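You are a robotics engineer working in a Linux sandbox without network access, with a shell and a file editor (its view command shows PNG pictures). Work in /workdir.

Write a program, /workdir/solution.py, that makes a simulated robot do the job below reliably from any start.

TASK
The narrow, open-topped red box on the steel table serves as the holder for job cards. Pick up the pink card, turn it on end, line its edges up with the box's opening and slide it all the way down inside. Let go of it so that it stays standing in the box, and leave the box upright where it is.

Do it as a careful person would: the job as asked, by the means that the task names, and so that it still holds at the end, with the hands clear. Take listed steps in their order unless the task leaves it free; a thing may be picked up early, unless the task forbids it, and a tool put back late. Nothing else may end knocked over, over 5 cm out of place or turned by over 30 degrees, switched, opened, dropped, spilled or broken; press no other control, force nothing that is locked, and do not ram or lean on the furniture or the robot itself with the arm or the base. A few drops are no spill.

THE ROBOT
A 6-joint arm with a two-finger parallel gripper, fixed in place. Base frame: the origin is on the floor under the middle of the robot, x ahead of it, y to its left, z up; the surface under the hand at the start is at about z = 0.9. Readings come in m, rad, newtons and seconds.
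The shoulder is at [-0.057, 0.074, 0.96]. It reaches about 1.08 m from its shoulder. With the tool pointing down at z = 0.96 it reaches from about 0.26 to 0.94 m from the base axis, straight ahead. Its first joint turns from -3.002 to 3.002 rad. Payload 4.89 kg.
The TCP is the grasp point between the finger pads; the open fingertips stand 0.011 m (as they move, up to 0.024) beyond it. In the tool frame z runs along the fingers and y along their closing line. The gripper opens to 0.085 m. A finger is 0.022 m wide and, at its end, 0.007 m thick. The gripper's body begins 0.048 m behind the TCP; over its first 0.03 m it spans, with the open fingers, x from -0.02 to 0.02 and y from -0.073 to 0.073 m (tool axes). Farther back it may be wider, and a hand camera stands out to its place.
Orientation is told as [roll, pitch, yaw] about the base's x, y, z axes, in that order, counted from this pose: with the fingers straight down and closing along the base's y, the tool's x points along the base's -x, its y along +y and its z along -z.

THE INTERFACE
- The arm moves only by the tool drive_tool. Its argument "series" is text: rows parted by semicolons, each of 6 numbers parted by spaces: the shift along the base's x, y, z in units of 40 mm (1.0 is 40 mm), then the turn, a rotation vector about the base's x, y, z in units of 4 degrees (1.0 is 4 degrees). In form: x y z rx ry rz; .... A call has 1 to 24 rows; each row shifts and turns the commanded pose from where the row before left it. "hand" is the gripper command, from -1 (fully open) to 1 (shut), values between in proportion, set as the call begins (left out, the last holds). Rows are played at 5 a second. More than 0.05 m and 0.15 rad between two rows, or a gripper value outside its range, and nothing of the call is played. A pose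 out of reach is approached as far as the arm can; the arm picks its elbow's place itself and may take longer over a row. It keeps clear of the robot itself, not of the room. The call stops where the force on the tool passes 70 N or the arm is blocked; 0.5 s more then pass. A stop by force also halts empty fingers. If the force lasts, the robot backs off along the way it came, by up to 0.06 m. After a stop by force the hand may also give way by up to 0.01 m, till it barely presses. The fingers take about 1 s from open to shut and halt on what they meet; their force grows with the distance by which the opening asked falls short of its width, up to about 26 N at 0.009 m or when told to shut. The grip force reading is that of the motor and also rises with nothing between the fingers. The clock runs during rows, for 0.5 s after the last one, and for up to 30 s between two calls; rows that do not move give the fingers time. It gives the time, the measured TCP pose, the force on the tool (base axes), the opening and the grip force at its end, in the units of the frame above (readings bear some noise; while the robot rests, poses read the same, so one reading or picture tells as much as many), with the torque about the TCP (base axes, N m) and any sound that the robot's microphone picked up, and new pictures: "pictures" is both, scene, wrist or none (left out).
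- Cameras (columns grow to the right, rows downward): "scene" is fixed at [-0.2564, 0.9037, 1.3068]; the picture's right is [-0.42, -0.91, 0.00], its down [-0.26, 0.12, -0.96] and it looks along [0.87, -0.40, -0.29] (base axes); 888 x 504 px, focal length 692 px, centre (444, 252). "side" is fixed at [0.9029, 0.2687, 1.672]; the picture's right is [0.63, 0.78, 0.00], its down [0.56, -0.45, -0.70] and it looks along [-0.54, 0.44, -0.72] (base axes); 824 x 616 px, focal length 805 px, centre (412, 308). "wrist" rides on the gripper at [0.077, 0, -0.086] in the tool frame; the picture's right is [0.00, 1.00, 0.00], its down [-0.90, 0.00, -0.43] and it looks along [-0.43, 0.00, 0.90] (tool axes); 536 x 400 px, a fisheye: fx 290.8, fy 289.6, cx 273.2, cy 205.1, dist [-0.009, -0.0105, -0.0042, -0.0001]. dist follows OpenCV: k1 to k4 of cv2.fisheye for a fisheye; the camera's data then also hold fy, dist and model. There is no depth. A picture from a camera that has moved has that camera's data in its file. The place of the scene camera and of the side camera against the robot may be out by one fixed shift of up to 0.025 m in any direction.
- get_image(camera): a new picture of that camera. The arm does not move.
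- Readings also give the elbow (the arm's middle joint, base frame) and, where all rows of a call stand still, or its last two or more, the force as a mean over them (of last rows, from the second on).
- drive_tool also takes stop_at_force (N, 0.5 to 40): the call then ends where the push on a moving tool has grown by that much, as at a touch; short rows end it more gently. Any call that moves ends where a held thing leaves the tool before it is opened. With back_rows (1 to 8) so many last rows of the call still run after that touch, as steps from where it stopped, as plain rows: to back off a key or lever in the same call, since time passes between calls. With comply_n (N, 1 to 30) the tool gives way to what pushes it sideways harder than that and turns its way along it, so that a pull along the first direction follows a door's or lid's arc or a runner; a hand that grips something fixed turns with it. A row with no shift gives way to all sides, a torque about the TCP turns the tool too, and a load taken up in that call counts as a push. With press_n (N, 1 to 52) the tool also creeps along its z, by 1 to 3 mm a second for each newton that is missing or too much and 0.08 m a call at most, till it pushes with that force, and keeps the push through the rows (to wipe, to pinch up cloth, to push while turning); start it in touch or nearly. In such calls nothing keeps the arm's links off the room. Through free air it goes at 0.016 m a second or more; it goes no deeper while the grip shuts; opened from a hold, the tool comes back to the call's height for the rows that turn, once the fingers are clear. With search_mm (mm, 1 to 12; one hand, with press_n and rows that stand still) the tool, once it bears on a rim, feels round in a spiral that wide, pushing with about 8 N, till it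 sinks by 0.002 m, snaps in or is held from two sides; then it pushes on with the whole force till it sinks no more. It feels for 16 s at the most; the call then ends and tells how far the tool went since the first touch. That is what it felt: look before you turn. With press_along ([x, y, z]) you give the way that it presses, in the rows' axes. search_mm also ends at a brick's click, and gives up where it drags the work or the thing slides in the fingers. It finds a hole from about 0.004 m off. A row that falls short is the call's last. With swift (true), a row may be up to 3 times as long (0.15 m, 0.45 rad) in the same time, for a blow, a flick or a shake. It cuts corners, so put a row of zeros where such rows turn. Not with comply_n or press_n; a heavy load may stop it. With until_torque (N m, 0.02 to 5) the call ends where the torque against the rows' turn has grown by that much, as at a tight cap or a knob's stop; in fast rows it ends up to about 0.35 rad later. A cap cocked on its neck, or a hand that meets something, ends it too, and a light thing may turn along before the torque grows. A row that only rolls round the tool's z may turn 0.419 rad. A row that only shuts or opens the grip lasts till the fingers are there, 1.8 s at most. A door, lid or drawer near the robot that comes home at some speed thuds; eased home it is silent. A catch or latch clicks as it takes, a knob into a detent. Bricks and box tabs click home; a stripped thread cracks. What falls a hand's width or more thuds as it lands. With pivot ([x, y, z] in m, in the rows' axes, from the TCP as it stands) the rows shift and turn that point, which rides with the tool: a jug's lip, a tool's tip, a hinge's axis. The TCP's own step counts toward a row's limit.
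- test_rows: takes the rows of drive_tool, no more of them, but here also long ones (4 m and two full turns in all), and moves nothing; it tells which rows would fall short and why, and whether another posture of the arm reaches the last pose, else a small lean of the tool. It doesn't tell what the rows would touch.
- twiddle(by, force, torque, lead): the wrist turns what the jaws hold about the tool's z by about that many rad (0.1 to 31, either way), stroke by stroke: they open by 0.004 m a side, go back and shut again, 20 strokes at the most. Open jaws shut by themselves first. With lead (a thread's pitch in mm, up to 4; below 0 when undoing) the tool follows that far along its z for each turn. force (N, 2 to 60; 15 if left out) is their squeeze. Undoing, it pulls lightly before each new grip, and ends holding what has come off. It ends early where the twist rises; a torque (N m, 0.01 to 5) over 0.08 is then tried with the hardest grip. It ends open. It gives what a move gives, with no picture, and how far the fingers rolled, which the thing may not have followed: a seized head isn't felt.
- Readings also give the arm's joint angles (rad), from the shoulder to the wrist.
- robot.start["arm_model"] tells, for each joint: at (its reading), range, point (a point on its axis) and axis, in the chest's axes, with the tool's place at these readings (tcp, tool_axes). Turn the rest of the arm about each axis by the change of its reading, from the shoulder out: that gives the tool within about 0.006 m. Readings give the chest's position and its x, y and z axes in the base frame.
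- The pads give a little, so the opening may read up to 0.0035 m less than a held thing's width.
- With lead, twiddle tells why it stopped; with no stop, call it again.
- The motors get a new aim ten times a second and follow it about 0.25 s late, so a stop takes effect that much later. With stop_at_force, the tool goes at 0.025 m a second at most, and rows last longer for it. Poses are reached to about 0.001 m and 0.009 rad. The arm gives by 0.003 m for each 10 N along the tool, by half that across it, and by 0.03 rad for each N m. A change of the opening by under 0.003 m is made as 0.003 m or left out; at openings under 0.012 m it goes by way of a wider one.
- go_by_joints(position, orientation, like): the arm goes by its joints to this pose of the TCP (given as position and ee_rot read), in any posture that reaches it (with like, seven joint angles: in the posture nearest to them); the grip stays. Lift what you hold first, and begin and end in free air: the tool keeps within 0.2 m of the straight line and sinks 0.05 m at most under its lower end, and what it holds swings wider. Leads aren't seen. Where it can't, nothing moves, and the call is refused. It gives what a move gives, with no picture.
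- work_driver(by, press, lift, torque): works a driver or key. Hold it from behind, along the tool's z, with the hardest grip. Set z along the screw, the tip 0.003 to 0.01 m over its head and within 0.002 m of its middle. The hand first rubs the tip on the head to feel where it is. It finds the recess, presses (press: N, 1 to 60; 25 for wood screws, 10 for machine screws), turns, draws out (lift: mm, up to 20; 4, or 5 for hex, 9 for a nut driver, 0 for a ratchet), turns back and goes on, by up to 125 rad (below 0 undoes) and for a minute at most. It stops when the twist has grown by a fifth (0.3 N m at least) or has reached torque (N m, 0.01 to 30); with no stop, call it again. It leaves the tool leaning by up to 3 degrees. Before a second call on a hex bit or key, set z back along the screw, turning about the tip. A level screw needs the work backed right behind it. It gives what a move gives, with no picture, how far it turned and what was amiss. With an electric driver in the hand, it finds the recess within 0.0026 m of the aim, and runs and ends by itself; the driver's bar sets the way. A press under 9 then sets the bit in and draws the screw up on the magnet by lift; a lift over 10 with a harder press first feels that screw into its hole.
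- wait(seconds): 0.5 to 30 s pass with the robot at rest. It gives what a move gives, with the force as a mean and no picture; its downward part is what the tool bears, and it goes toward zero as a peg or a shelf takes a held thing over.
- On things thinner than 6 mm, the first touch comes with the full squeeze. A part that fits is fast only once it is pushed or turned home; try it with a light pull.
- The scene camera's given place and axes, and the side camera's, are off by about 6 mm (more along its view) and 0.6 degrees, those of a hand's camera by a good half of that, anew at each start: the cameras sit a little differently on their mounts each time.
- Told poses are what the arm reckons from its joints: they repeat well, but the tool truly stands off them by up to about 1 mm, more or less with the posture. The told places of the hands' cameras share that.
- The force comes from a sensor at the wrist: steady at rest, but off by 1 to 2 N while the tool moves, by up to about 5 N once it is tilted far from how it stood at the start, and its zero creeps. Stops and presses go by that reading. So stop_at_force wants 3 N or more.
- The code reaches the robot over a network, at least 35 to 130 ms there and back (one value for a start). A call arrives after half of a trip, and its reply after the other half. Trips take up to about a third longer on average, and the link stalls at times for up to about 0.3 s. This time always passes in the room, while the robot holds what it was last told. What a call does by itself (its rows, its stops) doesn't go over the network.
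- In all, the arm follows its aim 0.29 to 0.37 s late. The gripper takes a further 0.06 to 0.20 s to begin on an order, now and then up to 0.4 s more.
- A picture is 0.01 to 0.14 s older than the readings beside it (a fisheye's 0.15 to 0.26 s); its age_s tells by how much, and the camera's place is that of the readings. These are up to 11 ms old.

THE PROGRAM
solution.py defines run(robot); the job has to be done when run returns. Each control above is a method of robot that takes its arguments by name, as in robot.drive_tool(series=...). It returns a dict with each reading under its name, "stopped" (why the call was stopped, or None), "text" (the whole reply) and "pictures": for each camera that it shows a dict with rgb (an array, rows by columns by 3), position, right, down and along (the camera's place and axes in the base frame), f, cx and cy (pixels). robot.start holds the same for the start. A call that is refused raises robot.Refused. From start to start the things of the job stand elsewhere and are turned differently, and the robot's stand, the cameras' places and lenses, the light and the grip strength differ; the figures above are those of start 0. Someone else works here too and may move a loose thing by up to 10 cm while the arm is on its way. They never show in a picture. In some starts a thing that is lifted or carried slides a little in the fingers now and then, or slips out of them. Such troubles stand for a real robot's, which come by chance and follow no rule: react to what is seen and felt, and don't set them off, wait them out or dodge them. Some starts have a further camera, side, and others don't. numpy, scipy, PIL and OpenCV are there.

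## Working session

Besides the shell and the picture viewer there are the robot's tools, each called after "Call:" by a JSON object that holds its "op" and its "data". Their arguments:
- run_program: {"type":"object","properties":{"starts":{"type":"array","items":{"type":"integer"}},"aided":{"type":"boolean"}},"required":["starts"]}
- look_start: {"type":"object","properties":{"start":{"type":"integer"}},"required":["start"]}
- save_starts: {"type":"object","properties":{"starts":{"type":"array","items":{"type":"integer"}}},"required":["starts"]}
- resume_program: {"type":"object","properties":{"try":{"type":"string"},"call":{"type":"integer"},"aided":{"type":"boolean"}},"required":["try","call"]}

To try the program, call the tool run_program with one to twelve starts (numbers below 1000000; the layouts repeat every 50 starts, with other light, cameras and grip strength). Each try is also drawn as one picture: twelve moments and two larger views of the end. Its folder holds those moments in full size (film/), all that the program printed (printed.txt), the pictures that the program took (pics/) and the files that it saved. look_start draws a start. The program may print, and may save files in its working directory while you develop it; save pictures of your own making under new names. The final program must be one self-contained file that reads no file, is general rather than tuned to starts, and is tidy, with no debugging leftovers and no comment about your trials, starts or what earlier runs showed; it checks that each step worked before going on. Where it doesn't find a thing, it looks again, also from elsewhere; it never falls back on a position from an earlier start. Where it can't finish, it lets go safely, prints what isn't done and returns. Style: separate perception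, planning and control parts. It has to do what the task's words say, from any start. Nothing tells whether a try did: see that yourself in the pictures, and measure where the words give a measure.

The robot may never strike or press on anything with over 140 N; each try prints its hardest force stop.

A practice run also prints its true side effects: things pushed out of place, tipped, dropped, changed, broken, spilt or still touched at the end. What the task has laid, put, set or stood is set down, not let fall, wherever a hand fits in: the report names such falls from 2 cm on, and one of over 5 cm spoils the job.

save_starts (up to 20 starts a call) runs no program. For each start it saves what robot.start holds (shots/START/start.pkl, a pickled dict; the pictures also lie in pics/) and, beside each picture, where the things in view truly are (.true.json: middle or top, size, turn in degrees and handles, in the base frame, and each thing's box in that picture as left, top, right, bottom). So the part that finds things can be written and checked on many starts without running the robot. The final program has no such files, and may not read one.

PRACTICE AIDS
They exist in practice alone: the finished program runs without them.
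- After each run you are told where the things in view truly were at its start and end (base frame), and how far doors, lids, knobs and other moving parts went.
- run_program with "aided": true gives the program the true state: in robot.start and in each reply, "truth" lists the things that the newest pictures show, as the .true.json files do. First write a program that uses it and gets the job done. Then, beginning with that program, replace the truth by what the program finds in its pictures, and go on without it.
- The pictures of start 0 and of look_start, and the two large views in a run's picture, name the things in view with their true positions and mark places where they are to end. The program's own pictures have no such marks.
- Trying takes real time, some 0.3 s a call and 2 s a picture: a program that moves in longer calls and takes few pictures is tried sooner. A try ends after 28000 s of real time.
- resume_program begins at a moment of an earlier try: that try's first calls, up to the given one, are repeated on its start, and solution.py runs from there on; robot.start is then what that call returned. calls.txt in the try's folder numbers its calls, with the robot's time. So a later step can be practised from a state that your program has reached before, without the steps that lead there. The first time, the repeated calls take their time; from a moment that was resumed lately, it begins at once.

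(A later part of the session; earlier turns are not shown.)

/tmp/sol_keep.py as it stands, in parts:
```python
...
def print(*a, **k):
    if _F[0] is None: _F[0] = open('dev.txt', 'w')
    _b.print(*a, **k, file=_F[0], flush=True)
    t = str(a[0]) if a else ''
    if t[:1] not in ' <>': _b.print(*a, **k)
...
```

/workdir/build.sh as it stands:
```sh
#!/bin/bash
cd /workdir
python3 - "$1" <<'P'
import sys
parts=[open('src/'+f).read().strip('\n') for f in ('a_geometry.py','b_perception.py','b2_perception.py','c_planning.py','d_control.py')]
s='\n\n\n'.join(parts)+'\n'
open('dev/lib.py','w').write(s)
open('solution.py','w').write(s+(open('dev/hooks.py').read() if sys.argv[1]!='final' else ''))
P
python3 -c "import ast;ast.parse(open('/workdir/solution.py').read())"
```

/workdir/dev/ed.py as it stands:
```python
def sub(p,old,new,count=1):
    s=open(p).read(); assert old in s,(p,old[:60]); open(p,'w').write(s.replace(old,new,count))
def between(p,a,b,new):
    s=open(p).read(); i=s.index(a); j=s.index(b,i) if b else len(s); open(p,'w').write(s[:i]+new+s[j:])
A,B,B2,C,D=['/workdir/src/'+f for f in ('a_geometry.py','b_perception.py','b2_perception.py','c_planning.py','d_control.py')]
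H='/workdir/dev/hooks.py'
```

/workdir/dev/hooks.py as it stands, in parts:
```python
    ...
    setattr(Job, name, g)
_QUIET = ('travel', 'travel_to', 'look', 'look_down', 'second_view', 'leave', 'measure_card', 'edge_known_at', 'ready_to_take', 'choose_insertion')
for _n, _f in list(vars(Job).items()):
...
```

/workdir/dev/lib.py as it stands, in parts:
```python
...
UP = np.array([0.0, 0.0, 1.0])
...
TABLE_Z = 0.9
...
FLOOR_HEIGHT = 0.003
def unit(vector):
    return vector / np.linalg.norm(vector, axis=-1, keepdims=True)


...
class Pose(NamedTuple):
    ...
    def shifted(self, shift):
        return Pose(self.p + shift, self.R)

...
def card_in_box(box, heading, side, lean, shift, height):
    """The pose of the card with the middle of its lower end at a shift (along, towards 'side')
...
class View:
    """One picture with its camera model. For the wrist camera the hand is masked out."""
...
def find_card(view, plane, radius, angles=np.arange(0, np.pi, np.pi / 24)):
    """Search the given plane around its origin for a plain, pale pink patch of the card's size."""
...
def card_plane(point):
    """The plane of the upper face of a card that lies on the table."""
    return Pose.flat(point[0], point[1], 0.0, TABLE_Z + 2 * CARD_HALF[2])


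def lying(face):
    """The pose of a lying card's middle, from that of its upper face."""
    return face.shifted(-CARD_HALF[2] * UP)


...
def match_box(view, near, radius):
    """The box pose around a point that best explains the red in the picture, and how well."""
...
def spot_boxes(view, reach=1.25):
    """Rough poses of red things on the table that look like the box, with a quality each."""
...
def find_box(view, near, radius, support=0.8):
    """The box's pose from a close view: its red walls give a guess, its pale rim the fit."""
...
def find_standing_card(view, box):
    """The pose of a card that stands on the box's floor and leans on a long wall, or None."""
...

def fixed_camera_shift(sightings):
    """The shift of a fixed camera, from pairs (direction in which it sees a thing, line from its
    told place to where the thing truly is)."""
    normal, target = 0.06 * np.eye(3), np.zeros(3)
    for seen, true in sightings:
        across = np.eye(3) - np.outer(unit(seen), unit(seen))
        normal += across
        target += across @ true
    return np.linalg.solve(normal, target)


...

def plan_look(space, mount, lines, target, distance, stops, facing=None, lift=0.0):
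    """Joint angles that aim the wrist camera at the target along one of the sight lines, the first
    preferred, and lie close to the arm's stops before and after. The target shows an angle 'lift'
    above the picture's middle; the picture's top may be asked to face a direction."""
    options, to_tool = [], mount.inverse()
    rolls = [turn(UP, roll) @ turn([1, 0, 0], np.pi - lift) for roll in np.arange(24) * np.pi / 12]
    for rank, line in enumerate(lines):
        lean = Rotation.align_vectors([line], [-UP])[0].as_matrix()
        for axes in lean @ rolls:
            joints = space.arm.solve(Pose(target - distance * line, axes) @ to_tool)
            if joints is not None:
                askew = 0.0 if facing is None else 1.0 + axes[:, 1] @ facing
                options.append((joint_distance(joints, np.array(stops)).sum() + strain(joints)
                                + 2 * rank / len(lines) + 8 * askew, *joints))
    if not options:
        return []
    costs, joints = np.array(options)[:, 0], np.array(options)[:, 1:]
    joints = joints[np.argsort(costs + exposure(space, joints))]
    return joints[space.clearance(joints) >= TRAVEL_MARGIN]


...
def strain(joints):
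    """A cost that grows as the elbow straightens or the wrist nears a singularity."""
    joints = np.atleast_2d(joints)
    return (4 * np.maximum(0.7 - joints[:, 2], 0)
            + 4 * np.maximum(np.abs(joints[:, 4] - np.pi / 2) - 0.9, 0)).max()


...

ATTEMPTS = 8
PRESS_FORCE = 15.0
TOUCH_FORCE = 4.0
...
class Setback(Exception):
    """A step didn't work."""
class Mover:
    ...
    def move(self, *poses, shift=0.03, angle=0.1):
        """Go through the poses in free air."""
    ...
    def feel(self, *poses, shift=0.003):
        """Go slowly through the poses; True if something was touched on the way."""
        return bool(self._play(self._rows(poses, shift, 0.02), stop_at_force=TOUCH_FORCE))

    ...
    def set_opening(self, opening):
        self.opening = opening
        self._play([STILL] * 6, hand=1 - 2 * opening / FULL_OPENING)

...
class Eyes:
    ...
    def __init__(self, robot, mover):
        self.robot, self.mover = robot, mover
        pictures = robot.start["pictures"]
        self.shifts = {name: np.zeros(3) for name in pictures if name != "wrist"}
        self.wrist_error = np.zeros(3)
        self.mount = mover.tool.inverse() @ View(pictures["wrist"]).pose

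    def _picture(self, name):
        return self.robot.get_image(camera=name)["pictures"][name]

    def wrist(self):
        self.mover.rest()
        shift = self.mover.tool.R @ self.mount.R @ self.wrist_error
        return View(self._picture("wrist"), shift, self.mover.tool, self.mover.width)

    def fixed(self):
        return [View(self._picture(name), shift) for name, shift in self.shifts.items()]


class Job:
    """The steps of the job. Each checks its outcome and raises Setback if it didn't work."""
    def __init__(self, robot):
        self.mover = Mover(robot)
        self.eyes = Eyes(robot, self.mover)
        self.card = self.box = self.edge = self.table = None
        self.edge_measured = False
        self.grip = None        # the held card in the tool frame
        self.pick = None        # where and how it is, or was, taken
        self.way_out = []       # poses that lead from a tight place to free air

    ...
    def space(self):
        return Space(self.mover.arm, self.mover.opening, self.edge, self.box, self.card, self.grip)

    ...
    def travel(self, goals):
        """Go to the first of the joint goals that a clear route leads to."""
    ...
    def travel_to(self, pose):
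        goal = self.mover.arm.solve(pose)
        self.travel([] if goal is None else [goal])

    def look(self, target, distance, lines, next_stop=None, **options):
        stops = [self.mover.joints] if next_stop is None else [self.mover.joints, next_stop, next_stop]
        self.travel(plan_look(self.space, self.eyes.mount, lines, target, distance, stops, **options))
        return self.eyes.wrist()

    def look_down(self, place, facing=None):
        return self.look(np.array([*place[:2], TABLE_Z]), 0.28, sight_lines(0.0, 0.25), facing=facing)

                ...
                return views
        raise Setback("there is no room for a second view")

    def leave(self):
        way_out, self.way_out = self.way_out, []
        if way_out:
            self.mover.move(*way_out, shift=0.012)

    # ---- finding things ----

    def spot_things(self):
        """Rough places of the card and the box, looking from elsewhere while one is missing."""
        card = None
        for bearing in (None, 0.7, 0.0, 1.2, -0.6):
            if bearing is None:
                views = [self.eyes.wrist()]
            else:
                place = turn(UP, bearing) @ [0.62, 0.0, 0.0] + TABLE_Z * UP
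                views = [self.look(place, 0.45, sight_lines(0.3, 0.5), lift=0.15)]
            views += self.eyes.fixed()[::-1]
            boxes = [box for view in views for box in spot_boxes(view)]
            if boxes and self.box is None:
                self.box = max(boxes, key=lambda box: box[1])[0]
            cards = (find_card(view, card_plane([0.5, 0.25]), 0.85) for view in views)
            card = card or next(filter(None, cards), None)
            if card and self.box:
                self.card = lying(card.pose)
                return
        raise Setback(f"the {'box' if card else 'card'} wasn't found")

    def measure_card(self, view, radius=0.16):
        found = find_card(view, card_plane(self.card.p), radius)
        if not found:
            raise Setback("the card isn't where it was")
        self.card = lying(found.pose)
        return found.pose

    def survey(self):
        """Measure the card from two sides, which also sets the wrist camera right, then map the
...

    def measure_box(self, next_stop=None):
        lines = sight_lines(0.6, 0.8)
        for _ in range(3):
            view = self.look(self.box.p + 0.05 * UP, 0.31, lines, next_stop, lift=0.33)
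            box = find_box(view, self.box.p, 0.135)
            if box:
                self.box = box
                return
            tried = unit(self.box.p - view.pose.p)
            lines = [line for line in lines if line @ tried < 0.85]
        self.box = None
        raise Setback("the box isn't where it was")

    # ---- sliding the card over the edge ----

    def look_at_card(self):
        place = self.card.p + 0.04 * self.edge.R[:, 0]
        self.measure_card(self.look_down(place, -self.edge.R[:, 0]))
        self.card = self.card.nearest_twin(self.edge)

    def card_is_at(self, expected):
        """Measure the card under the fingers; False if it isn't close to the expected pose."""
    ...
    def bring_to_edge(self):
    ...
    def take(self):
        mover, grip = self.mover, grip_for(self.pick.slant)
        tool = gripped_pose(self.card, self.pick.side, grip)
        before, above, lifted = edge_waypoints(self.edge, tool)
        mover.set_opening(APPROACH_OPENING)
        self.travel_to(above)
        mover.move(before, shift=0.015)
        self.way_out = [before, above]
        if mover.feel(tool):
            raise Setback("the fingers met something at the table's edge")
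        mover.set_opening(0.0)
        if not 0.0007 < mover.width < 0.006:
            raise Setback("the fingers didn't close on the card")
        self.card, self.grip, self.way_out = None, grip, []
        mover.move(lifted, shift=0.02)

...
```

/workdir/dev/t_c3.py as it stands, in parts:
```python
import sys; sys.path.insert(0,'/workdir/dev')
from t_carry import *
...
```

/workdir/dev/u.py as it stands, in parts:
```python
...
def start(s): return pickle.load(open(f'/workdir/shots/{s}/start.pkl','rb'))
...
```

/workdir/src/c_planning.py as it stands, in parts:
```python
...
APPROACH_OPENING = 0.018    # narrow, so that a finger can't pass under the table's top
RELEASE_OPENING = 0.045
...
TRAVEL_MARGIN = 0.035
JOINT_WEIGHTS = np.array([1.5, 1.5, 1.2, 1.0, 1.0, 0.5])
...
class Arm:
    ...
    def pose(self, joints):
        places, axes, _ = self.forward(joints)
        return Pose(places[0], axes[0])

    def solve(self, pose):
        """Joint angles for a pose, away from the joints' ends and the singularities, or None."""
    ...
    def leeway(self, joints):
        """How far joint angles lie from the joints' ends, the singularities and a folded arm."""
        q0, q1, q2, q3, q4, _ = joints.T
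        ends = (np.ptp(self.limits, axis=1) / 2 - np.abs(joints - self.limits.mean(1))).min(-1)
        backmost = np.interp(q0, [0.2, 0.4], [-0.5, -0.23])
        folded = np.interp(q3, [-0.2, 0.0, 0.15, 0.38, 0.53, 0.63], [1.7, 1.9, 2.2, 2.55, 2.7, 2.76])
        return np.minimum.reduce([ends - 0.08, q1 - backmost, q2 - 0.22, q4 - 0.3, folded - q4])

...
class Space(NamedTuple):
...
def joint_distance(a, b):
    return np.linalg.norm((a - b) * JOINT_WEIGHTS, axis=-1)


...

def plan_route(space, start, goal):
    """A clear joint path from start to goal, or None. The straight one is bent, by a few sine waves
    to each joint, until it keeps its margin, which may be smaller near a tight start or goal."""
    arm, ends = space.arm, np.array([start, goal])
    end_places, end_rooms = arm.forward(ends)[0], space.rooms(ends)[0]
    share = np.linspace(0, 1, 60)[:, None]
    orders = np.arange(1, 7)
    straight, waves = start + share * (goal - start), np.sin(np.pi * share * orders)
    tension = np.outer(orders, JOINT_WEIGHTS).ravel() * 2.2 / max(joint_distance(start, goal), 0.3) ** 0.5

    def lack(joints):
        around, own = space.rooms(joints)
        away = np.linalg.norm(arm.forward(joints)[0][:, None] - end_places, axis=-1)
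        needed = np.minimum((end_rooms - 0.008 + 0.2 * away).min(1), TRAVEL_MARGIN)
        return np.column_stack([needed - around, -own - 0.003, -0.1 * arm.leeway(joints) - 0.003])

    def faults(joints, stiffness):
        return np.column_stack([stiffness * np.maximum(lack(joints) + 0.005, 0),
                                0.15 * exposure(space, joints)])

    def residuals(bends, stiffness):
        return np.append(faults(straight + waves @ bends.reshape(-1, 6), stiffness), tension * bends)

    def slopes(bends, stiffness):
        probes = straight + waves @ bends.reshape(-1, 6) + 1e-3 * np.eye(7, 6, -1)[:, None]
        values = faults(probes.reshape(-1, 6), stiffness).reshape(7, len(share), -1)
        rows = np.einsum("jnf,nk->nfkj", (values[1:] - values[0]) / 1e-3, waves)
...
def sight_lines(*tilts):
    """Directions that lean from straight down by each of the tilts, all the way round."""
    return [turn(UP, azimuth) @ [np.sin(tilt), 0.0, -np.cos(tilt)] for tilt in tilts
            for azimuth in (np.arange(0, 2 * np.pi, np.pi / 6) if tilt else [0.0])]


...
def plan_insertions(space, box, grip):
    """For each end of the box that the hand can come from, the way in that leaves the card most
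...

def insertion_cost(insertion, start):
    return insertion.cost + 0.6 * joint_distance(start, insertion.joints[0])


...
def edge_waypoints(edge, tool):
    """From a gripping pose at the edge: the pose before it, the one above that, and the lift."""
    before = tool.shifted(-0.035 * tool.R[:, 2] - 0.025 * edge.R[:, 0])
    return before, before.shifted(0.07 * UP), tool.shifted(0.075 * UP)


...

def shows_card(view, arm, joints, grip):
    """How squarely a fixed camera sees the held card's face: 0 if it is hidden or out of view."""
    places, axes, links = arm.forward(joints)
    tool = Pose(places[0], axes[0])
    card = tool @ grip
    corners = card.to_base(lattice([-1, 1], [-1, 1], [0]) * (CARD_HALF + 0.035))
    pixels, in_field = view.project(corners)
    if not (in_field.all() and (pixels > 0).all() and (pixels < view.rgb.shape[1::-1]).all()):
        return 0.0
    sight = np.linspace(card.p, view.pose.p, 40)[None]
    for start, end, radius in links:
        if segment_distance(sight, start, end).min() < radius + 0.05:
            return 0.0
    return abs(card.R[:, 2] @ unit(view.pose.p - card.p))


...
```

```bash
cd /workdir; cp -r src /tmp/src_bak3; python - <<'E'
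import sys; sys.path.insert(0,'/workdir/dev')
from ed import *
# ---- planning
between(C,"def plan_route(","    def faults(",'''def plan_route(space, start, goal):
    """A clear joint path from start to goal, or None. The straight one is bent, by a few sine waves
    to each joint, until it keeps its margins, which may be smaller near a tight start or goal."""
    share, orders = np.linspace(0, 1, 60)[:, None], np.arange(1, 7)
    straight, waves = start + share * (goal - start), np.sin(np.pi * share * orders)
    length = max(joint_distance(start, goal), 0.3)
    tension = 2.2 * np.outer(orders, JOINT_WEIGHTS).ravel() / np.sqrt(length)

    def rooms(joints):
        return np.column_stack([*space.rooms(joints), 0.1 * space.arm.leeway(joints)])

    ends = np.array([start, goal])
    least = rooms(ends) - 0.006

    def lack(joints):
        near_ends = least + 0.05 * joint_distance(joints[:, None], ends)[..., None]
        return np.minimum(near_ends.min(1), [TRAVEL_MARGIN, 0.0, 0.0]) - rooms(joints)

''')
sub(C,"lack(joints) + 0.005, 0)","lack(joints) + 0.004, 0)")
between(C,"def shows_card(",None,"")
sub(C,"def insertion_cost(",'''def viewpoints(arm, insertion):
    """Joint angles on the way to the opening; from the first, the hand's camera sees the whole box."""
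    hover = insertion.poses[0]
    backwards = hover.R[:, 2] / hover.R[2, 2] * [1, 1, 0]
    solved = (arm.solve(hover.shifted(distance * backwards)) for distance in (0.075, 0.04, 0.0))
    return [joints for joints in solved if joints is not None]


def insertion_cost(''')
between(B2,"def fixed_camera_shift(",None,"")
# ---- control
sub(D,"ATTEMPTS = 8\n","ATTEMPTS = 10\nEMPTY_WIDTH = 0.0007\n")
sub(D,"self.shifts = {name: np.zeros(3) for name in pictures if name != \"wrist\"}","self.fixed_names = [name for name in (\"side\", \"scene\") if name in pictures]")
sub(D,"return [View(self._picture(name), shift) for name, shift in self.shifts.items()]","return [View(self._picture(name)) for name in self.fixed_names]")
sub(D,"self.eyes.fixed()[::-1]","self.eyes.fixed()")
sub(D,'''        self.edge_measured = False
        self.grip = None        # the held card in the tool frame
        self.pick = None        # where and how it is, or was, taken
''','''        self.box_measured = self.edge_measured = False
        self.pick = None        # where and how the card is to be taken
        self.grip = None        # the held card in the tool frame
        self.taken = None       # the tool's pose when it took the card
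        self.maybe_in_box = False
''')
sub(D,'''        card = None
        for bearing''','''        card, boxes = None, []
        for bearing''')
between(D,"            boxes = [box for view in views","    def measure_card(",'''            if not self.box_measured:
                boxes += [box for view in views for box in spot_boxes(view)]
                self.box = max(boxes, key=lambda box: box[1])[0] if boxes else self.box
            cards = (find_card(view, card_plane([0.5, 0.25]), 0.85) for view in views)
            card = card or next(filter(None, cards), None)
            if card and (boxes or self.box_measured):
                self.card = lying(card.pose)
                return
        raise Setback(f"the {'box' if card else 'card'} wasn't found")

''')
between(D,"    def measure_box(","    # ---- sliding",'''    def look_round_box(self, lines, **options):
        """Views of the box along up to three of the sight lines, each from a new side."""
        for _ in range(3):
            view = self.look(self.box.p + 0.06 * UP, 0.31, lines, **options)
            yield view
            tried = unit(self.box.p - view.pose.p)
            lines = [line for line in lines if line @ tried < 0.85]

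    def measure_box(self):
        self.box_measured = False
        for view in self.look_round_box(sight_lines(0.6, 0.8), lift=0.33):
            box = find_box(view, self.box.p, 0.135)
            if box:
                self.box, self.box_measured = box, True
                return
        raise Setback("the box isn't where it was")

''')
between(D,"        if not 0.0007 < mover.width",None,'''        if not EMPTY_WIDTH < mover.width < 0.006:
            raise Setback("the fingers didn't close on the card")
        self.card, self.grip, self.taken, self.way_out = None, grip, tool, []
        mover.move(lifted, shift=0.02)

    def holds_card(self):
        return self.grip is not None and self.mover.width > EMPTY_WIDTH

    def insertions(self):
        plans = plan_insertions(self.space, self.box, self.grip)
        if not plans:
            raise Setback("the box is out of reach with this grip")
        return sorted(plans, key=lambda plan: insertion_cost(plan, self.mover.joints))

    def line_up(self):
        """Carry the card to the box, measure that anew, and return the way in."""
        self.travel([joints for plan in self.insertions() for joints in viewpoints(self.mover.arm, plan)])
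        box = find_box(self.eyes.wrist(), self.box.p, 0.135)
        if box:
            self.box = box
        else:
            self.measure_box()
        plan = self.insertions()[0]
        self.travel_to(plan.poses[0])
        return plan

    def lower(self, poses):
        """Slide the card down until it meets something; True if that is the box's floor."""
        mover = self.mover
        touched = mover.feel(*poses, poses[-1].shifted(-0.014 * UP), shift=0.004)
        view = self.eyes.wrist()
        if not self.holds_card():
            raise Setback("the card slipped out of the fingers")
        if not touched or mover.tool.p[2] > poses[-1].p[2] + 0.025:
            return False
        box, quality = match_box(view, self.box.p, 0.06)
        return quality > 0.5 and np.linalg.norm(box.p - self.box.p) < 0.03

    def insert(self):
        """Stand the card in the box. As it may have slid in the fingers, a try that catches on the
        way is followed by ones that aim a little nearer to one end of the opening."""
        mover = self.mover
        for aim in (0.0, 0.018, -0.018, 0.0):
            plan = self.line_up()
            poses = [pose.shifted(aim * plan.card.R[:, 1]) for pose in plan.poses]
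            if self.lower(poses):
                offset = mover.tool.p - plan.poses[-1].p
                self.let_go([pose.shifted(offset) for pose in plan.retreat])
                return
            mover.move(*[pose for pose in poses[::-1] if pose.p[2] > mover.tool.p[2]], poses[0], shift=0.012)
        raise Setback("the card didn't reach the box's floor")

    def card_stands(self):
        """Look from beside the box whether it stands where it was, with the card standing in it."""
        self.card = card_in_box(self.box, 0.0, 1, 0.0, (0.0, 0.0), FLOOR_HEIGHT)
        lines = [line for line in sight_lines(0.7, 0.5) if abs(line @ self.box.R[:, 1]) > 0.33]
        for view in self.look_round_box(lines, lift=0.2):
            box = find_box(view, self.box.p, 0.03, support=0.5)
            if box and find_standing_card(view, box):
                return True
        return False

    # ---- the whole, and the way back from a setback ----

    def attempt(self):
        if self.maybe_in_box and self.card_stands():
            return
        self.card, self.maybe_in_box = None, False
        self.spot_things()
        if self.edge is None:
            self.survey()
        else:
            self.look_at_card()
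        self.measure_box()
        self.bring_to_edge()
        self.take()
        self.insert()
        if not self.card_stands():
            raise Setback("the card isn't seen standing in the box")

    def let_go(self, way_out=()):
        """Open the fingers a little and take them away."""
        if self.grip is not None:
            place = (self.mover.tool @ self.grip).p
            self.maybe_in_box = np.linalg.norm((place - self.box.p)[:2]) < 0.12
        self.grip, self.way_out = None, list(way_out) or self.way_out
        self.mover.set_opening(RELEASE_OPENING if self.maybe_in_box else APPROACH_OPENING)
        self.leave()

    def put_back(self):
        """Lay a held card down where it was taken."""
        if self.holds_card():
            before, above, lifted = edge_waypoints(self.edge, self.taken)
            self.travel_to(lifted)
            self.mover.feel(self.taken)
            self.let_go([before, above])

    def empty_hand(self):
        """Set a card that is still held on whatever lies below it, and get the hand clear."""
        tool = self.mover.tool
        if self.holds_card():
            self.mover.feel(tool.shifted((TABLE_Z - tool.p[2]) * UP))
            self.way_out = [tool]
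        self.let_go()


def succeeds(robot, step):
    try:
        step()
        return True
    except (Setback, robot.Refused) as setback:
        print(f"Setback: {setback}.")
        return False


def run(robot):
    job = Job(robot)
    for _ in range(ATTEMPTS):
        if succeeds(robot, job.attempt):
            print("Done: the card stands in the box.")
            return
        succeeds(robot, job.put_back)
        succeeds(robot, job.empty_hand)
    print("Not done: the card isn't seen standing in the box.")
''')
sub(H,"'choose_insertion')","'insertions', 'holds_card', 'look_round_box')")
E
grep -n "next_stop" src/*; ./build.sh dev; python dev/t_c3.py "range(30)" | cut -d'|' -f2 | sort | awk '{printf "%s;",$0} END{print ""}'
```

```text
src/d_control.py:150:    def look(self, target, distance, lines, next_stop=None, **options):
src/d_control.py:151:        stops = [self.mover.joints] if next_stop is None else [self.mover.joints, next_stop, next_stop]
 rows 39 out  2 zmax 0.17 dmin 0.02 0.4s; rows 41 out  2 zmax 0.18 dmin 0.02 0.6s; rows 41 out  2 zmax 0.18 dmin 0.02 0.8s; rows 41 out  2 zmax 0.19 dmin 0.02 0.6s; rows 43 out  2 zmax 0.17 dmin 0.02 0.8s; rows 45 out  2 zmax 0.18 dmin 0.02 0.7s; rows 45 out  3 zmax 0.18 dmin 0.02 0.7s; rows 47 out  2 zmax 0.18 dmin 0.02 0.6s; rows 47 out  2 zmax 0.18 dmin 0.02 0.7s; rows 47 out  2 zmax 0.18 dmin 0.02 0.9s; rows 47 out  3 zmax 0.18 dmin 0.02 0.7s; rows 48 out  2 zmax 0.18 dmin 0.02 0.7s; rows 48 out  2 zmax 0.18 dmin 0.02 0.7s; rows 49 out  2 zmax 0.18 dmin 0.02 0.7s; rows 51 out  3 zmax 0.18 dmin 0.02 0.7s; rows 52 out  4 zmax 0.17 dmin 0.02 1.0s; rows 53 out  3 zmax 0.18 dmin 0.02 0.7s; rows 53 out  6 zmax 0.18 dmin 0.01 0.5s; rows 54 out  3 zmax 0.18 dmin 0.02 0.8s; rows 54 out  5 zmax 0.18 dmin 0.02 0.6s;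 rows 55 out  3 zmax 0.17 dmin 0.02 0.6s; rows 55 out  4 zmax 0.18 dmin 0.02 0.8s; rows 56 out  4 zmax 0.18 dmin 0.02 0.4s; rows 57 out  4 zmax 0.17 dmin 0.02 0.7s; rows 60 out  3 zmax 0.18 dmin 0.02 0.8s; rows 60 out  4 zmax 0.18 dmin 0.02 0.6s; rows 60 out  5 zmax 0.18 dmin 0.02 0.6s; rows 61 out  3 zmax 0.17 dmin 0.02 0.9s; rows 62 out  4 zmax 0.18 dmin 0.02 0.5s; rows 64 out  4 zmax 0.18 dmin 0.02 0.6s;
```

```bash
cd /workdir; python - <<'E'
import sys; sys.path.insert(0,'/workdir/dev')
from ed import *
between(D,"    def look(self,","    def look_down(",'''    def look(self, target, distance, lines, **options):
        self.travel(plan_look(self.space, self.eyes.mount, self.mover.joints, lines, target, distance,
                              **options))
        return self.eyes.wrist()

''')
sub(C,"def plan_look(space, mount, lines, target, distance, stops, facing=None, lift=0.0):","def plan_look(space, mount, start, lines, target, distance, facing=None, lift=0.0):")
sub(C,"""preferred, and lie close to the arm's stops before and after. The target shows an angle 'lift'
    above the picture's middle; the picture's top may be asked to face a direction.""","""preferred, and lie close to the start. The target shows an angle 'lift' above the picture's
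    middle; the picture's top may be asked to face a direction.""")
sub(C,"joint_distance(joints, np.array(stops)).sum() + strain(joints)","joint_distance(joints, start) + strain(joints)")
between(D,"    def leave(self):","    # ---- finding things","")
between(D,"    def let_go(","def succeeds(",'''    def let_go(self, way_out):
        """Open shut fingers a little and take the hand away."""
        if self.grip is not None:
            place = (self.mover.tool @ self.grip).p
            self.maybe_in_box = np.linalg.norm((place - self.box.p)[:2]) < 0.12
        self.grip, self.way_out = None, []
        if self.mover.opening == 0.0:
            self.mover.set_opening(RELEASE_OPENING if self.maybe_in_box else APPROACH_OPENING)
        self.mover.move(*way_out, shift=0.012)

    def put_back(self):
        """Lay a held card down where it was taken."""
        if self.holds_card():
            before, above, lifted = edge_waypoints(self.edge, self.taken)
            self.travel_to(lifted)
            self.mover.feel(self.taken)
            self.let_go([before, above])

    def clear_hand(self):
        """Set a card that is still held on whatever lies below it, and lift the hand clear."""
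        tool = self.mover.tool
        if self.holds_card():
            self.mover.feel(tool.shifted((TABLE_Z - tool.p[2]) * UP))
        self.let_go(self.way_out or [tool.shifted(0.04 * UP)])


''')
sub(D,"job.empty_hand","job.clear_hand")
sub(H,"'leave', ","")
E
./build.sh dev; python -c "
import sys; sys.path.insert(0,'dev'); import lib"; python -m pyflakes dev/lib.py 2>&1 | head
```

```text
python3.13: No module named pyflakes
```

Call:
{"op": "run_program", "data": {"starts": [70,69,51,79,56,60,73,74], "aided": true}}

```text
start 70: the program ran to its end; ended at 151 s after 103 calls; force stops 0; side effects: none; picture: runs/021_start70/film.png
truly, at the start (base frame, m): job card middle [0.515, 0.64, 0.901], turned 124.0 degrees; tea box top [0.768, 0.613, 0.903], turned -42.0 degrees; steel setting plate middle [0.706, 0.027, 0.909], turned -4.0 degrees; caliper slide middle [0.69, -0.039, 0.923], slid to 0.0 (shut 0.0, open 0.14); vernier caliper middle [0.792, 0.008, 0.92], turned 29.0 degrees
truly, at the end (base frame, m): job card middle [0.753, 0.594, 0.965], turned -132.0 degrees; tea box middle [0.768, 0.613, 0.939], turned -42.0 degrees; type plate middle [0.788, 0.43, 0.902], turned 0.0 degrees; fixture power switch middle [0.995, 0.65, 1.024], turned to 0.0 degrees (shut 0.0, open 90.0); fixture test button middle [0.995, 0.8, 1.02], slid to -0.0 (shut 0.0, open 0.005); arbor press lever middle [1.046, 0.422, 1.265], turned to -0.0 degrees (shut 0.0, open 85.0)
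truly, parts that move: caliper slide slides from 0 (shut) to 140 (open) mm: 0 at the start, 0 to 0 on the way, 0 at the end; fixture power switch turns from 0 (shut) to 90 (open) degrees: 0 at the start, 0 to 0 on the way, 0 at the end; arbor press lever turns from 0 (shut) to 85 (open) degrees: -0 at the start, -0 to -0 on the way, -0 at the end; arbor press ram slides from 0 (shut) to 42 (open) mm: -0 at the start, -0 to -0 on the way, -0 at the end; fixture test button slides from 0 (shut) to 5 (open) mm: -0 at the start, -0 to -0 on the way, -0 at the end; front toggle clamp turns from 0 (shut) to 80 (open) degrees: -0 at the start, -0 to -0 on the way, -0 at the end
Done: the card stands in the box.
END tilt 79 [0.903, 1.028]

start 69: the program ran to its end; ended at 135 s after 94 calls; force stops 0; side effects: none; picture: runs/021_start69/film.png
truly, at the start (base frame, m): job card middle [0.514, 0.458, 0.901], turned -172.0 degrees; tea box top [0.42, 0.907, 0.903], turned 142.0 degrees; steel setting plate middle [0.517, 0.129, 0.909], turned -4.0 degrees; vernier caliper middle [0.603, 0.11, 0.92], turned 29.0 degrees; caliper slide middle [0.501, 0.063, 0.923], slid to 0.0 (shut 0.0, open 0.14); type plate middle [0.6, 0.532, 0.902], turned 0.0 degrees
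truly, at the end (base frame, m): job card middle [0.395, 0.896, 0.966], turned -129.0 degrees; tea box top [0.42, 0.907, 0.903], turned 142.0 degrees; tea box middle [0.42, 0.907, 0.939], turned 142.0 degrees; type plate middle [0.6, 0.532, 0.902], turned 0.0 degrees
truly, parts that move: caliper slide slides from 0 (shut) to 140 (open) mm: 0 at the start, 0 to 0 on the way, 0 at the end
Done: the card stands in the box.
END tilt 99 [0.903, 1.029]

start 51: the program ran to its end; ended at 534 s after 365 calls; force stops 0; side effects: none; picture: runs/021_start51/film.png
truly, at the start (base frame, m): job card middle [0.299, 0.314, 0.901], turned -72.0 degrees; tea box top [0.53, 0.412, 0.903], turned 86.0 degrees; tea box middle [0.53, 0.412, 0.939], turned 86.0 degrees; type plate middle [0.6, 0.237, 0.902], turned 0.0 degrees
truly, at the end (base frame, m): job card middle [0.496, 0.422, 0.962], turned -4.0 degrees; tea box top [0.53, 0.412, 0.903], turned 86.0 degrees; caliper slide middle [0.501, -0.232, 0.923], slid to 0.0 (shut 0.0, open 0.14); vernier caliper middle [0.603, -0.185, 0.92], turned 29.0 degrees; steel setting plate middle [0.517, -0.166, 0.909], turned -4.0 degrees
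truly, parts that move: caliper slide slides from 0 (shut) to 140 (open) mm: 0 at the start, 0 to 0 on the way, 0 at the end
Setback: a move was stopped (stopped in row 11: the held thing left the tool; the commanded pose is now the measured one).
Setback: the card wasn't found.
Setback: the card wasn't found.
Setback: the card wasn't found.
Setback: the card wasn't found.
Setback: the card wasn't found.
Setback: the card wasn't found.
Setback: the card wasn't found.
Setback: the card wasn't found.
Setback: the card wasn't found.
Not done: the card isn't seen standing in the box.
END tilt 102 [0.9, 1.025]

start 79: the program ran to its end; ended at 587 s after 397 calls; force stops 3, the hardest at 70 N; side effects: none; picture: runs/021_start79/film.png
truly, at the start (base frame, m): job card middle [0.46, 0.439, 0.901], turned -178.0 degrees; tea box top [0.372, 0.631, 0.903], turned 139.0 degrees; type plate middle [0.6, 0.42, 0.902], turned 0.0 degrees; tea box middle [0.372, 0.631, 0.939], turned 139.0 degrees; steel setting plate middle [0.517, 0.018, 0.909], turned -4.0 degrees; vernier caliper middle [0.603, -0.001, 0.92], turned 29.0 degrees
truly, at the end (base frame, m): job card middle [0.362, 0.606, 0.966], turned -131.0 degrees; tea box middle [0.372, 0.631, 0.939], turned 139.0 degrees
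truly, parts that move: caliper slide slides from 0 (shut) to 140 (open) mm: 0 at the start, 0 to 0 on the way, 0 at the end
Setback: a move was stopped (stopped in row 22: the held thing left the tool; the commanded pose is now the measured one).
Setback: a move was stopped (stopped in row 21: the held thing left the tool; the commanded pose is now the measured one).
Setback: a move was stopped (stopped in row 8: the held thing left the tool; the commanded pose is now the measured one).
Done: the card stands in the box.
END tilt 97 [0.903, 1.029]

start 56: the program ran to its end; ended at 192 s after 117 calls; force stops 0; side effects: none; picture: runs/021_start56/film.png
truly, at the start (base frame, m): job card middle [0.669, 0.093, 0.901], turned 126.0 degrees; tea box top [0.58, 0.614, 0.903], turned -167.0 degrees
truly, at the end (base frame, m): job card middle [0.577, 0.639, 0.966], turned 103.0 degrees; tea box top [0.58, 0.614, 0.903], turned -167.0 degrees; tea box middle [0.58, 0.614, 0.939], turned -167.0 degrees; type plate middle [0.7, 0.223, 0.902], turned 0.0 degrees
truly, parts that move: caliper slide slides from 0 (shut) to 140 (open) mm: 0 at the start, 0 to 0 on the way, 0 at the end; fixture power switch turns from 0 (shut) to 90 (open) degrees: 0 at the start, 0 to 0 on the way, 0 at the end
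Done: the card stands in the box.
END tilt 97 [0.903, 1.029]

start 60: the program ran to its end; ended at 163 s after 104 calls; force stops 0; side effects: none; picture: runs/021_start60/film.png
truly, at the start (base frame, m): job card middle [0.598, -0.216, 0.901], turned 118.0 degrees; tea box top [0.786, 0.29, 0.903], turned 119.0 degrees; type plate middle [0.849, -0.17, 0.902], turned 0.0 degrees
truly, at the end (base frame, m): job card middle [0.766, 0.276, 0.966], turned -151.0 degrees; tea box top [0.786, 0.29, 0.903], turned 119.0 degrees; tea box middle [0.786, 0.29, 0.939], turned 119.0 degrees
truly, parts that move: caliper slide slides from 0 (shut) to 140 (open) mm: 0 at the start, 0 to 0 on the way, 0 at the end; fixture test button slides from 0 (shut) to 5 (open) mm: -0 at the start, -0 to -0 on the way, -0 at the end; fixture power switch turns from 0 (shut) to 90 (open) degrees: 0 at the start, 0 to 0 on the way, 0 at the end
Done: the card stands in the box.
END tilt 97 [0.903, 1.029]

start 73: the program ran to its end; ended at 155 s after 94 calls; force stops 0; side effects: none; picture: runs/021_start73/film.png
truly, at the start (base frame, m): job card middle [0.632, 0.033, 0.901], turned -95.0 degrees; tea box top [0.847, 0.06, 0.903], turned -87.0 degrees; tea box middle [0.847, 0.06, 0.939], turned -87.0 degrees; type plate middle [0.791, -0.057, 0.902], turned -45.0 degrees
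truly, at the end (base frame, m): job card middle [0.823, 0.052, 0.966], turned 3.0 degrees; tea box top [0.847, 0.06, 0.903], turned -87.0 degrees; tea box middle [0.847, 0.06, 0.939], turned -87.0 degrees; type plate middle [0.791, -0.057, 0.902], turned -45.0 degrees
truly, parts that move: caliper slide slides from 0 (shut) to 140 (open) mm: 0 at the start, 0 to 0 on the way, 0 at the end
Done: the card stands in the box.
END tilt 82 [0.903, 1.029]

start 74: the program ran to its end; ended at 172 s after 108 calls; force stops 0; side effects: none; picture: runs/021_start74/film.png
truly, at the start (base frame, m): job card middle [0.433, -0.293, 0.901], turned -66.0 degrees; tea box top [0.843, 0.158, 0.903], turned -160.0 degrees; steel setting plate middle [0.667, -0.611, 0.909], turned -4.0 degrees; caliper slide middle [0.651, -0.677, 0.923], slid to 0.0 (shut 0.0, open 0.14); vernier caliper middle [0.753, -0.63, 0.92], turned 29.0 degrees
truly, at the end (base frame, m): job card middle [0.837, 0.182, 0.966], turned -70.0 degrees; tea box top [0.843, 0.158, 0.903], turned -160.0 degrees; tea box middle [0.843, 0.158, 0.939], turned -160.0 degrees
truly, parts that move: caliper slide slides from 0 (shut) to 140 (open) mm: 0 at the start, 0 to 0 on the way, 0 at the end; fixture test button slides from 0 (shut) to 5 (open) mm: -0 at the start, -0 to -0 on the way, -0 at the end; fixture power switch turns from 0 (shut) to 90 (open) degrees: 0 at the start, 0 to 0 on the way, 0 at the end
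Done: the card stands in the box.
END tilt 81 [0.903, 1.029]
```

```bash
cd /workdir; grep -n -B3 -A3 -E "force.*(passe|70)|stopped in row" runs/021_start79/dev.txt | grep -v "stop_at_force" | cut -c1-260 | head -120
```

```text
44-<<<< card_is_at cpu 0.0 | card err 0.2 0.2 mm 0.2 deg | box err 0.7 -1.0 mm -0.1 deg | edge 0.2571 2.23 depth 0.2198 | werr [2.3063 0.5921]
45-    #50 t58.0 rows3  [0.48, 0.4405, 0.9535] F [-0.6, -0.4, 0.7] w 0.0483 0.0  
46-      TRUE job card [0.374 0.439 0.901] yaw -177.0 tilt 0 [0.9, 0.902] 
48-    #52 t63.1 rows6 {'press_n': 15.0} [0.4799, 0.4406, 0.9214] F [-2.3, -1.0, 14.4] w 0.0486 2.1  
49->>>> card_is_at
50-    #54 picture wrist
--
64-    #65 picture wrist
65-<<<< card_is_at cpu 0.0 | card err 0.7 0.5 mm -0.5 deg | box err 0.7 -1.0 mm -0.1 deg | edge 0.2571 2.23 depth 0.1344 | werr [2.3063 0.5921]
66-    #66 t78.9 rows2  [0.3946, 0.4408, 0.9534] F [-0.3, -0.2, 0.3] w 0.0483 0.0  
68-    #68 t83.8 rows6 {'press_n': 15.0} [0.395, 0.4414, 0.9231] F [-2.8, -1.2, 14.4] w 0.0493 3.6  
69->>>> card_is_at
70-    #70 picture wrist
--
86-      TRUE job card [0.256 0.433 0.901] yaw 178.0 tilt 0 [0.9, 0.902] 
87-    #79 picture wrist
88-<<<< card_is_at cpu 0.0 | card err 1.0 0.6 mm -0.0 deg | box err 0.7 -1.0 mm -0.1 deg | edge 0.2571 2.23 depth 0.0165 | werr [2.3063 0.5921]
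89:    #80 t96.5 rows6  [0.2747, 0.4317, 0.9294] F [-0.3, -0.2, 0.0] w 0.0483 0.0 stopped in row 5: the held thing left the tool; the commanded pose is now the measured one 
90-      TRUE job card [0.254 0.432 0.901] yaw 178.0 tilt 0 [0.899, 0.903] 
91-    #81 t97.8 rows3  [0.2751, 0.4318, 0.9795] F [0.0, 0.2, 0.1] w 0.0483 0.1  
92-<<< slide cpu 0.2 | card err 3.0 1.6 mm -0.0 deg | box err 0.7 -1.0 mm -0.1 deg | edge 0.2571 2.23 depth 0.0165 | werr [2.3063 0.5921]
--
110->>> line_up
111-    #95 t128.1 rows24  [0.394, 0.405, 0.9892] F [0.0, 1.3, 0.3] w 0.0024 30.5  
112-      TRUE job card [0.398 0.353 0.994] yaw 95.0 tilt 88 [0.941, 1.047] INHAND [ 0.7 -0.6  0.4] ext 0.106
113:    #96 t133.0 rows24  [0.4196, 0.5335, 1.0527] F [-0.5, 1.3, 0.0] w 0.0 27.3 stopped in row 22: the held thing left the tool; the commanded pose is now the measured one 
114-<<< line_up cpu 0.4 | card - | box err 0.7 -1.0 mm -0.1 deg | edge 0.2571 2.23  | werr [2.3063 0.5921]
115-<< insert cpu 0.4 | card - | box err 0.7 -1.0 mm -0.1 deg | edge 0.2571 2.23  | werr [2.3063 0.5921]
116-< attempt cpu 12.3 | card - | box err 0.7 -1.0 mm -0.1 deg | edge 0.2571 2.23  | werr [2.3063 0.5921]
117:Setback: a move was stopped (stopped in row 22: the held thing left the tool; the commanded pose is now the measured one).
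118-> put_back
119-< put_back cpu 0.0 | card - | box err 0.7 -1.0 mm -0.1 deg | edge 0.2571 2.23  | werr [2.3063 0.5921]
120-> clear_hand
--
146-    #115 picture wrist
147-<<<< card_is_at cpu 0.0 | card err 12.0 92.3 mm -47.8 deg | box err -0.3 -1.0 mm 0.1 deg | edge 0.2571 2.23 depth 0.1699 | werr [2.3063 0.5921]
148-    #116 t157.3 rows3  [0.4238, 0.4597, 0.9532] F [-0.7, -0.2, 0.9] w 0.0479 0.0  
150-      TRUE job card [0.411 0.445 0.901] yaw 47.0 tilt 180 [0.9, 0.902] 
151-    #118 t162.3 rows6 {'press_n': 15.0} [0.4239, 0.4596, 0.923] F [-2.5, -1.4, 14.6] w 0.0486 3.3  
152->>>> card_is_at
153-    #120 picture wrist
154-<<<< card_is_at cpu 0.0 | card err -1.2 0.3 mm 0.2 deg | box err -0.3 -1.0 mm 0.1 deg | edge 0.2571 2.23 depth 0.1697 | werr [2.3063 0.5921]
155:    #121 t164.5 rows16 {'press_n': 15.0} [0.4233, 0.4602, 0.9239] F [-0.6, -0.4, 2.6] w 0.0479 0.1 stopped in row 2: the force on the tool passed its limit at 70 N (the readings are from after the stop); the commanded pose is now the measured one 
156-      TRUE job card [0.411 0.446 0.901] yaw 47.0 tilt 180 [0.9, 0.902] 
157->>>> card_is_at
158-    #123 picture wrist
--
172-    #134 picture wrist
173-<<<< card_is_at cpu 0.0 | card err -0.2 -0.5 mm 0.2 deg | box err -0.3 -1.0 mm 0.1 deg | edge 0.2571 2.23 depth 0.1707 | werr [2.3063 0.5921]
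174-    #135 t181.6 rows2  [0.4239, 0.4599, 0.9537] F [-0.1, -0.2, 0.3] w 0.0479 0.0  
176-    #137 t186.6 rows6 {'press_n': 15.0} [0.424, 0.4597, 0.923] F [-2.6, -1.6, 15.6] w 0.0486 3.5  
177->>>> card_is_at
178-    #139 picture wrist
--
187->>>> card_is_at
188-    #145 picture wrist
189-<<<< card_is_at cpu 0.0 | card err -5.0 5.1 mm -24.5 deg | box err -0.3 -1.0 mm 0.1 deg | edge 0.2571 2.23 depth 0.0588 | werr [2.3063 0.5921]
190:    #146 t199.7 rows6  [0.3183, 0.4403, 0.9239] F [-1.4, 0.3, 2.2] w 0.0479 0.1 stopped in row 3: the held thing left the tool; the commanded pose is now the measured one 
191-      TRUE job card [0.304 0.436 0.901] yaw 23.0 tilt 180 [0.9, 0.902] 
192-    #147 t201.1 rows3  [0.318, 0.4399, 0.9739] F [-0.3, 0.0, -0.1] w 0.0479 0.1  
193-<<< slide cpu 0.2 | card err -5.0 6.1 mm -24.5 deg | box err -0.3 -1.0 mm 0.1 deg | edge 0.2571 2.23 depth 0.0588 | werr [2.3063 0.5921]
--
203-    #156 picture wrist
204-<<<< card_is_at cpu 0.0 | card err -0.6 -0.1 mm -0.2 deg | box err -0.3 -1.0 mm 0.1 deg | edge 0.2571 2.23 depth 0.0630 | werr [2.3063 0.5921]
205-    #157 t212.2 rows2  [0.3221, 0.4434, 0.9536] F [-0.4, 0.2, 0.5] w 0.0479 0.1  
207-    #159 t217.2 rows6 {'press_n': 15.0} [0.3223, 0.4439, 0.9231] F [-3.0, -2.2, 14.6] w 0.0486 2.8  
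208->>>> card_is_at
209-    #161 picture wrist
210-<<<< card_is_at cpu 0.0 | card err -0.9 0.5 mm -0.2 deg | box err -0.3 -1.0 mm 0.1 deg | edge 0.2571 2.23 depth 0.0627 | werr [2.3063 0.5921]
211:    #162 t219.9 rows10 {'press_n': 15.0} [0.3224, 0.4429, 0.9239] F [-0.2, 0.3, 0.4] w 0.0479 0.0 stopped in row 5: the force on the tool passed its limit at 70 N (the readings are from after the stop); the commanded pose is now the measured one 
212-      TRUE job card [0.304 0.436 0.901] yaw 22.0 tilt 180 [0.9, 0.902] 
213->>>> card_is_at
214-    #164 picture wrist
--
228-    #175 picture wrist
229-<<<< card_is_at cpu 0.0 | card err 0.2 0.6 mm 0.2 deg | box err -0.3 -1.0 mm 0.1 deg | edge 0.2571 2.23 depth 0.0638 | werr [2.3063 0.5921]
230-    #176 t235.8 rows3  [0.3233, 0.4441, 0.9535] F [-0.4, -0.1, 0.7] w 0.0479 0.2  
232-      TRUE job card [0.305 0.437 0.901] yaw 22.0 tilt 180 [0.9, 0.902] 
233-    #178 t240.8 rows6 {'press_n': 15.0} [0.3231, 0.4445, 0.9233] F [-2.2, -2.2, 14.5] w 0.0486 2.8  
234->>>> card_is_at
--
256-    #194 picture wrist
257-<<<< card_is_at cpu 0.0 | card err -0.2 0.1 mm -0.3 deg | box err -0.3 -1.0 mm 0.1 deg | edge 0.2571 2.23 depth 0.0633 | werr [2.3063 0.5921]
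258-    #195 t260.4 rows2  [0.323, 0.4385, 0.9545] F [-0.4, -0.4, 1.0] w 0.0479 0.1  
260-    #197 t265.5 rows6 {'press_n': 15.0} [0.3227, 0.4396, 0.9232] F [-2.3, -1.6, 14.8] w 0.0486 3.3  
261->>>> card_is_at
262-    #199 picture wrist
--
282-    #213 picture wrist
283-<<<< card_is_at cpu 0.0 | card err -0.1 -0.2 mm -0.5 deg | box err -0.3 -1.0 mm 0.1 deg | edge 0.2571 2.23 depth 0.0623 | werr [2.3063 0.5921]
284-    #214 t284.9 rows3  [0.3232, 0.4322, 0.9531] F [-0.2, -0.2, 0.6] w 0.0479 0.0  
286-    #216 t289.8 rows6 {'press_n': 15.0} [0.3234, 0.4327, 0.9233] F [-0.6, -1.2, 14.2] w 0.0486 3.4  
287->>>> card_is_at
288-    #218 picture wrist
289-<<<< card_is_at cpu 0.0 | card err -0.2 0.2 mm -0.4 deg | box err -0.3 -1.0 mm 0.1 deg | edge 0.2571 2.23 depth 0.0622 | werr [2.3063 0.5921]
290:    #219 t292.6 rows5 {'press_n': 15.0} [0.3229, 0.4303, 0.9238] F [0.1, -0.3, 2.6] w 0.0479 0.5 stopped in row 5: the force on the tool passed its limit at 70 N (the readings are from after the stop); the commanded pose is now the measured one 
291-      TRUE job card [0.304 0.431 0.901] yaw 7.0 tilt 180 [0.9, 0.902] 
292->>>> card_is_at
293-    #221 picture wrist
--
307-    #232 picture wrist
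308-<<<< card_is_at cpu 0.0 | card err -0.4 -0.1 mm 0.2 deg | box err -0.3 -1.0 mm 0.1 deg | edge 0.2571 2.23 depth 0.0630 | werr [2.3063 0.5921]
309-    #233 t308.4 rows3  [0.3235, 0.433, 0.9536] F [0.2, 0.1, 0.8] w 0.0479 0.0  
311-    #235 t313.3 rows6 {'press_n': 15.0} [0.3238, 0.4338, 0.9232] F [-2.8, -2.0, 14.8] w 0.0486 3.3  
312->>>> card_is_at
313-    #237 picture wrist
--
322->>>> card_is_at
323-    #243 picture wrist
324-<<<< card_is_at cpu 0.0 | card err -0.7 1.1 mm -0.3 deg | box err -0.3 -1.0 mm 0.1 deg | edge 0.2571 2.23 depth 0.0177 | werr [2.3063 0.5921]
325:    #244 t322.3 rows6  [0.2768, 0.4254, 0.9292] F [0.0, 0.1, 0.3] w 0.0479 0.0 stopped in row 5: the held thing left the tool; the commanded pose is now the measured one 
326-      TRUE job card [0.257 0.427 0.901] yaw -2.0 tilt 180 [0.899, 0.903] 
327-    #245 t323.6 rows3  [0.2768, 0.4254, 0.9798] F [-0.3, 0.2, 0.0] w 0.0479 0.2  
328-<<< slide cpu 0.2 | card err 1.3 1.1 mm -0.3 deg | box err -0.3 -1.0 mm 0.1 deg | edge 0.2571 2.23 depth 0.0177 | werr [2.3063 0.5921]
--
346->>> line_up
347-    #259 t354.1 rows24  [0.3932, 0.4058, 0.9893] F [-0.2, 1.4, 0.1] w 0.0024 30.9  
348-      TRUE job card [0.399 0.354 0.995] yaw -83.0 tilt 94 [0.943, 1.048] INHAND [0.9 0.2 0.4] ext 0.106
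349:    #260 t359.1 rows24  [0.4161, 0.537, 1.0538] F [-0.5, 1.6, 0.0] w 0.0 30.2 stopped in row 21: the held thing left the tool; the commanded pose is now the measured one 
350-      TRUE job card [0.414 0.439 0.901] yaw -127.0 tilt 0 [0.9, 0.902] INHAND [110.3 -64.3  41.2] ext 0.105
```

```bash
cd /workdir; grep -n -A45 ">> take" runs/021_start51/dev.txt | cut -c1-230 | head -60
```

```text
82:>> take
83-    #66 t91.0 rows6 {'hand': 0.58} [0.2839, 0.4673, 1.0722] F [0.2, -0.7, 0.1] w 0.0179 0.1  
84-    #68 t96.7 rows24  [0.1815, 0.4486, 0.9891] F [-0.2, -1.6, -3.3] w 0.0179 0.0  
85-    #69 t99.4 rows10  [0.15, 0.4967, 0.9724] F [0.2, -1.9, -3.7] w 0.0179 0.0  
86-    #70 t101.4 rows6  [0.1497, 0.4968, 0.9023] F [-0.4, -1.6, -3.4] w 0.0179 0.1  
87-    #71 t105.9 rows19 {'stop_at_force': 4.0} [0.2012, 0.4747, 0.902] F [-0.1, -1.3, -4.1] w 0.0179 0.1  
88-    #72 t108.3 rows6 {'hand': 1.0} [0.201, 0.4748, 0.9019] F [-0.1, -1.3, -4.3] w 0.0025 21.8  
89-      TRUE job card [0.251 0.465 0.902] yaw 179.0 tilt 1 [0.9, 0.904] 
90-    #73 t110.2 rows5  [0.2004, 0.4737, 0.9782] F [-0.5, -1.2, -4.0] w 0.0025 21.7  
91-      TRUE job card [0.25  0.465 0.978] yaw 179.0 tilt 0 [0.977, 0.979] INHAND [-1.2  0.4 -0.3] ext 0.002
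92-<< take cpu 0.1 | card - | box err 0.1 -0.7 mm 0.3 deg | edge 0.2586 2.66  | werr [1.3766 2.2043]
93->> insert
94->>> line_up
95-    #75 t116.2 rows24  [0.3891, 0.496, 0.9901] F [0.2, -2.3, -1.8] w 0.0025 21.9  
96-      TRUE job card [0.396 0.446 0.993] yaw 98.0 tilt 86 [0.942, 1.045] INHAND [-1.1 -0.3 -0.4] ext 0.102
97-    #76 t121.7 rows24  [0.4306, 0.5062, 1.0329] F [0.1, -1.8, -2.1] w 0.0025 21.9  
98-      TRUE job card [0.403 0.476 1.004] yaw 37.0 tilt 143 [0.959, 1.048] INHAND [-1.6 -0.   0.2] ext 0.089
99-    #77 t126.5 rows20  [0.5215, 0.4869, 1.1229] F [0.1, -1.3, -0.8] w 0.0025 22.0  
100-      TRUE job card [0.525 0.479 1.073] yaw 180.0 tilt 86 [1.009, 1.136] INHAND [-0.9  0.4  0.5] ext 0.127
101-    #79 picture wrist
102-    #81 t131.0 rows11  [0.5209, 0.4166, 1.1228] F [0.1, -1.5, -1.5] w 0.0 21.5 stopped in row 11: the held thing left the tool; the commanded pose is now the measured one 
103-      TRUE job card [0.496 0.422 0.962] yaw -4.0 tilt 102 [0.9, 1.025] INHAND [107.8  12.4 -35.5] ext 0.127
104-<<< line_up cpu 1.2 | card - | box err -1.3 -3.8 mm 0.2 deg | edge 0.2586 2.66  | werr [1.3766 2.2043]
105-<< insert cpu 1.2 | card - | box err -1.3 -3.8 mm 0.2 deg | edge 0.2586 2.66  | werr [1.3766 2.2043]
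106-< attempt cpu 10.2 | card - | box err -1.3 -3.8 mm 0.2 deg | edge 0.2586 2.66  | werr [1.3766 2.2043]
107-Setback: a move was stopped (stopped in row 11: the held thing left the tool; the commanded pose is now the measured one).
108-> put_back
109-< put_back cpu 0.0 | card - | box err -1.3 -3.8 mm 0.2 deg | edge 0.2586 2.66  | werr [1.3766 2.2043]
110-> clear_hand
111->> let_go
112-    #82 t133.6 rows6 {'hand': -0.06} [0.5211, 0.4165, 1.1231] F [0.1, -1.2, -1.7] w 0.0445 0.0  
113-    #83 t135.3 rows5  [0.5206, 0.4162, 1.1623] F [0.2, -1.2, -1.4] w 0.0445 0.0  
114-<< let_go cpu 0.0 | card - | box err -1.3 -3.8 mm 0.2 deg | edge 0.2586 2.66  | werr [1.3766 2.2043]
115-< clear_hand cpu 0.0 | card - | box err -1.3 -3.8 mm 0.2 deg | edge 0.2586 2.66  | werr [1.3766 2.2043]
116-> attempt
117->> card_stands
118-    #85 t138.2 rows10  [0.5032, 0.5087, 1.1489] F [-0.4, -1.7, -1.3] w 0.0445 0.0  
119-    #87 picture wrist
120-    #89 t142.7 rows12  [0.423, 0.446, 1.1435] F [-0.6, 0.1, -1.4] w 0.0445 0.1  
121-    #91 picture wrist
122-    #93 t148.0 rows16  [0.5746, 0.3279, 1.1538] F [0.0, -0.3, 0.3] w 0.0445 0.0  
123-    #95 picture wrist
124-<< card_stands cpu 0.6 | card err 32.7 -13.8 mm 4.0 deg | box err -1.3 -3.8 mm 0.2 deg | edge 0.2586 2.66 depth 0.2885 | werr [1.3766 2.2043]
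125->> spot_things
126-    #97 picture wrist
127-    #98 picture side
```

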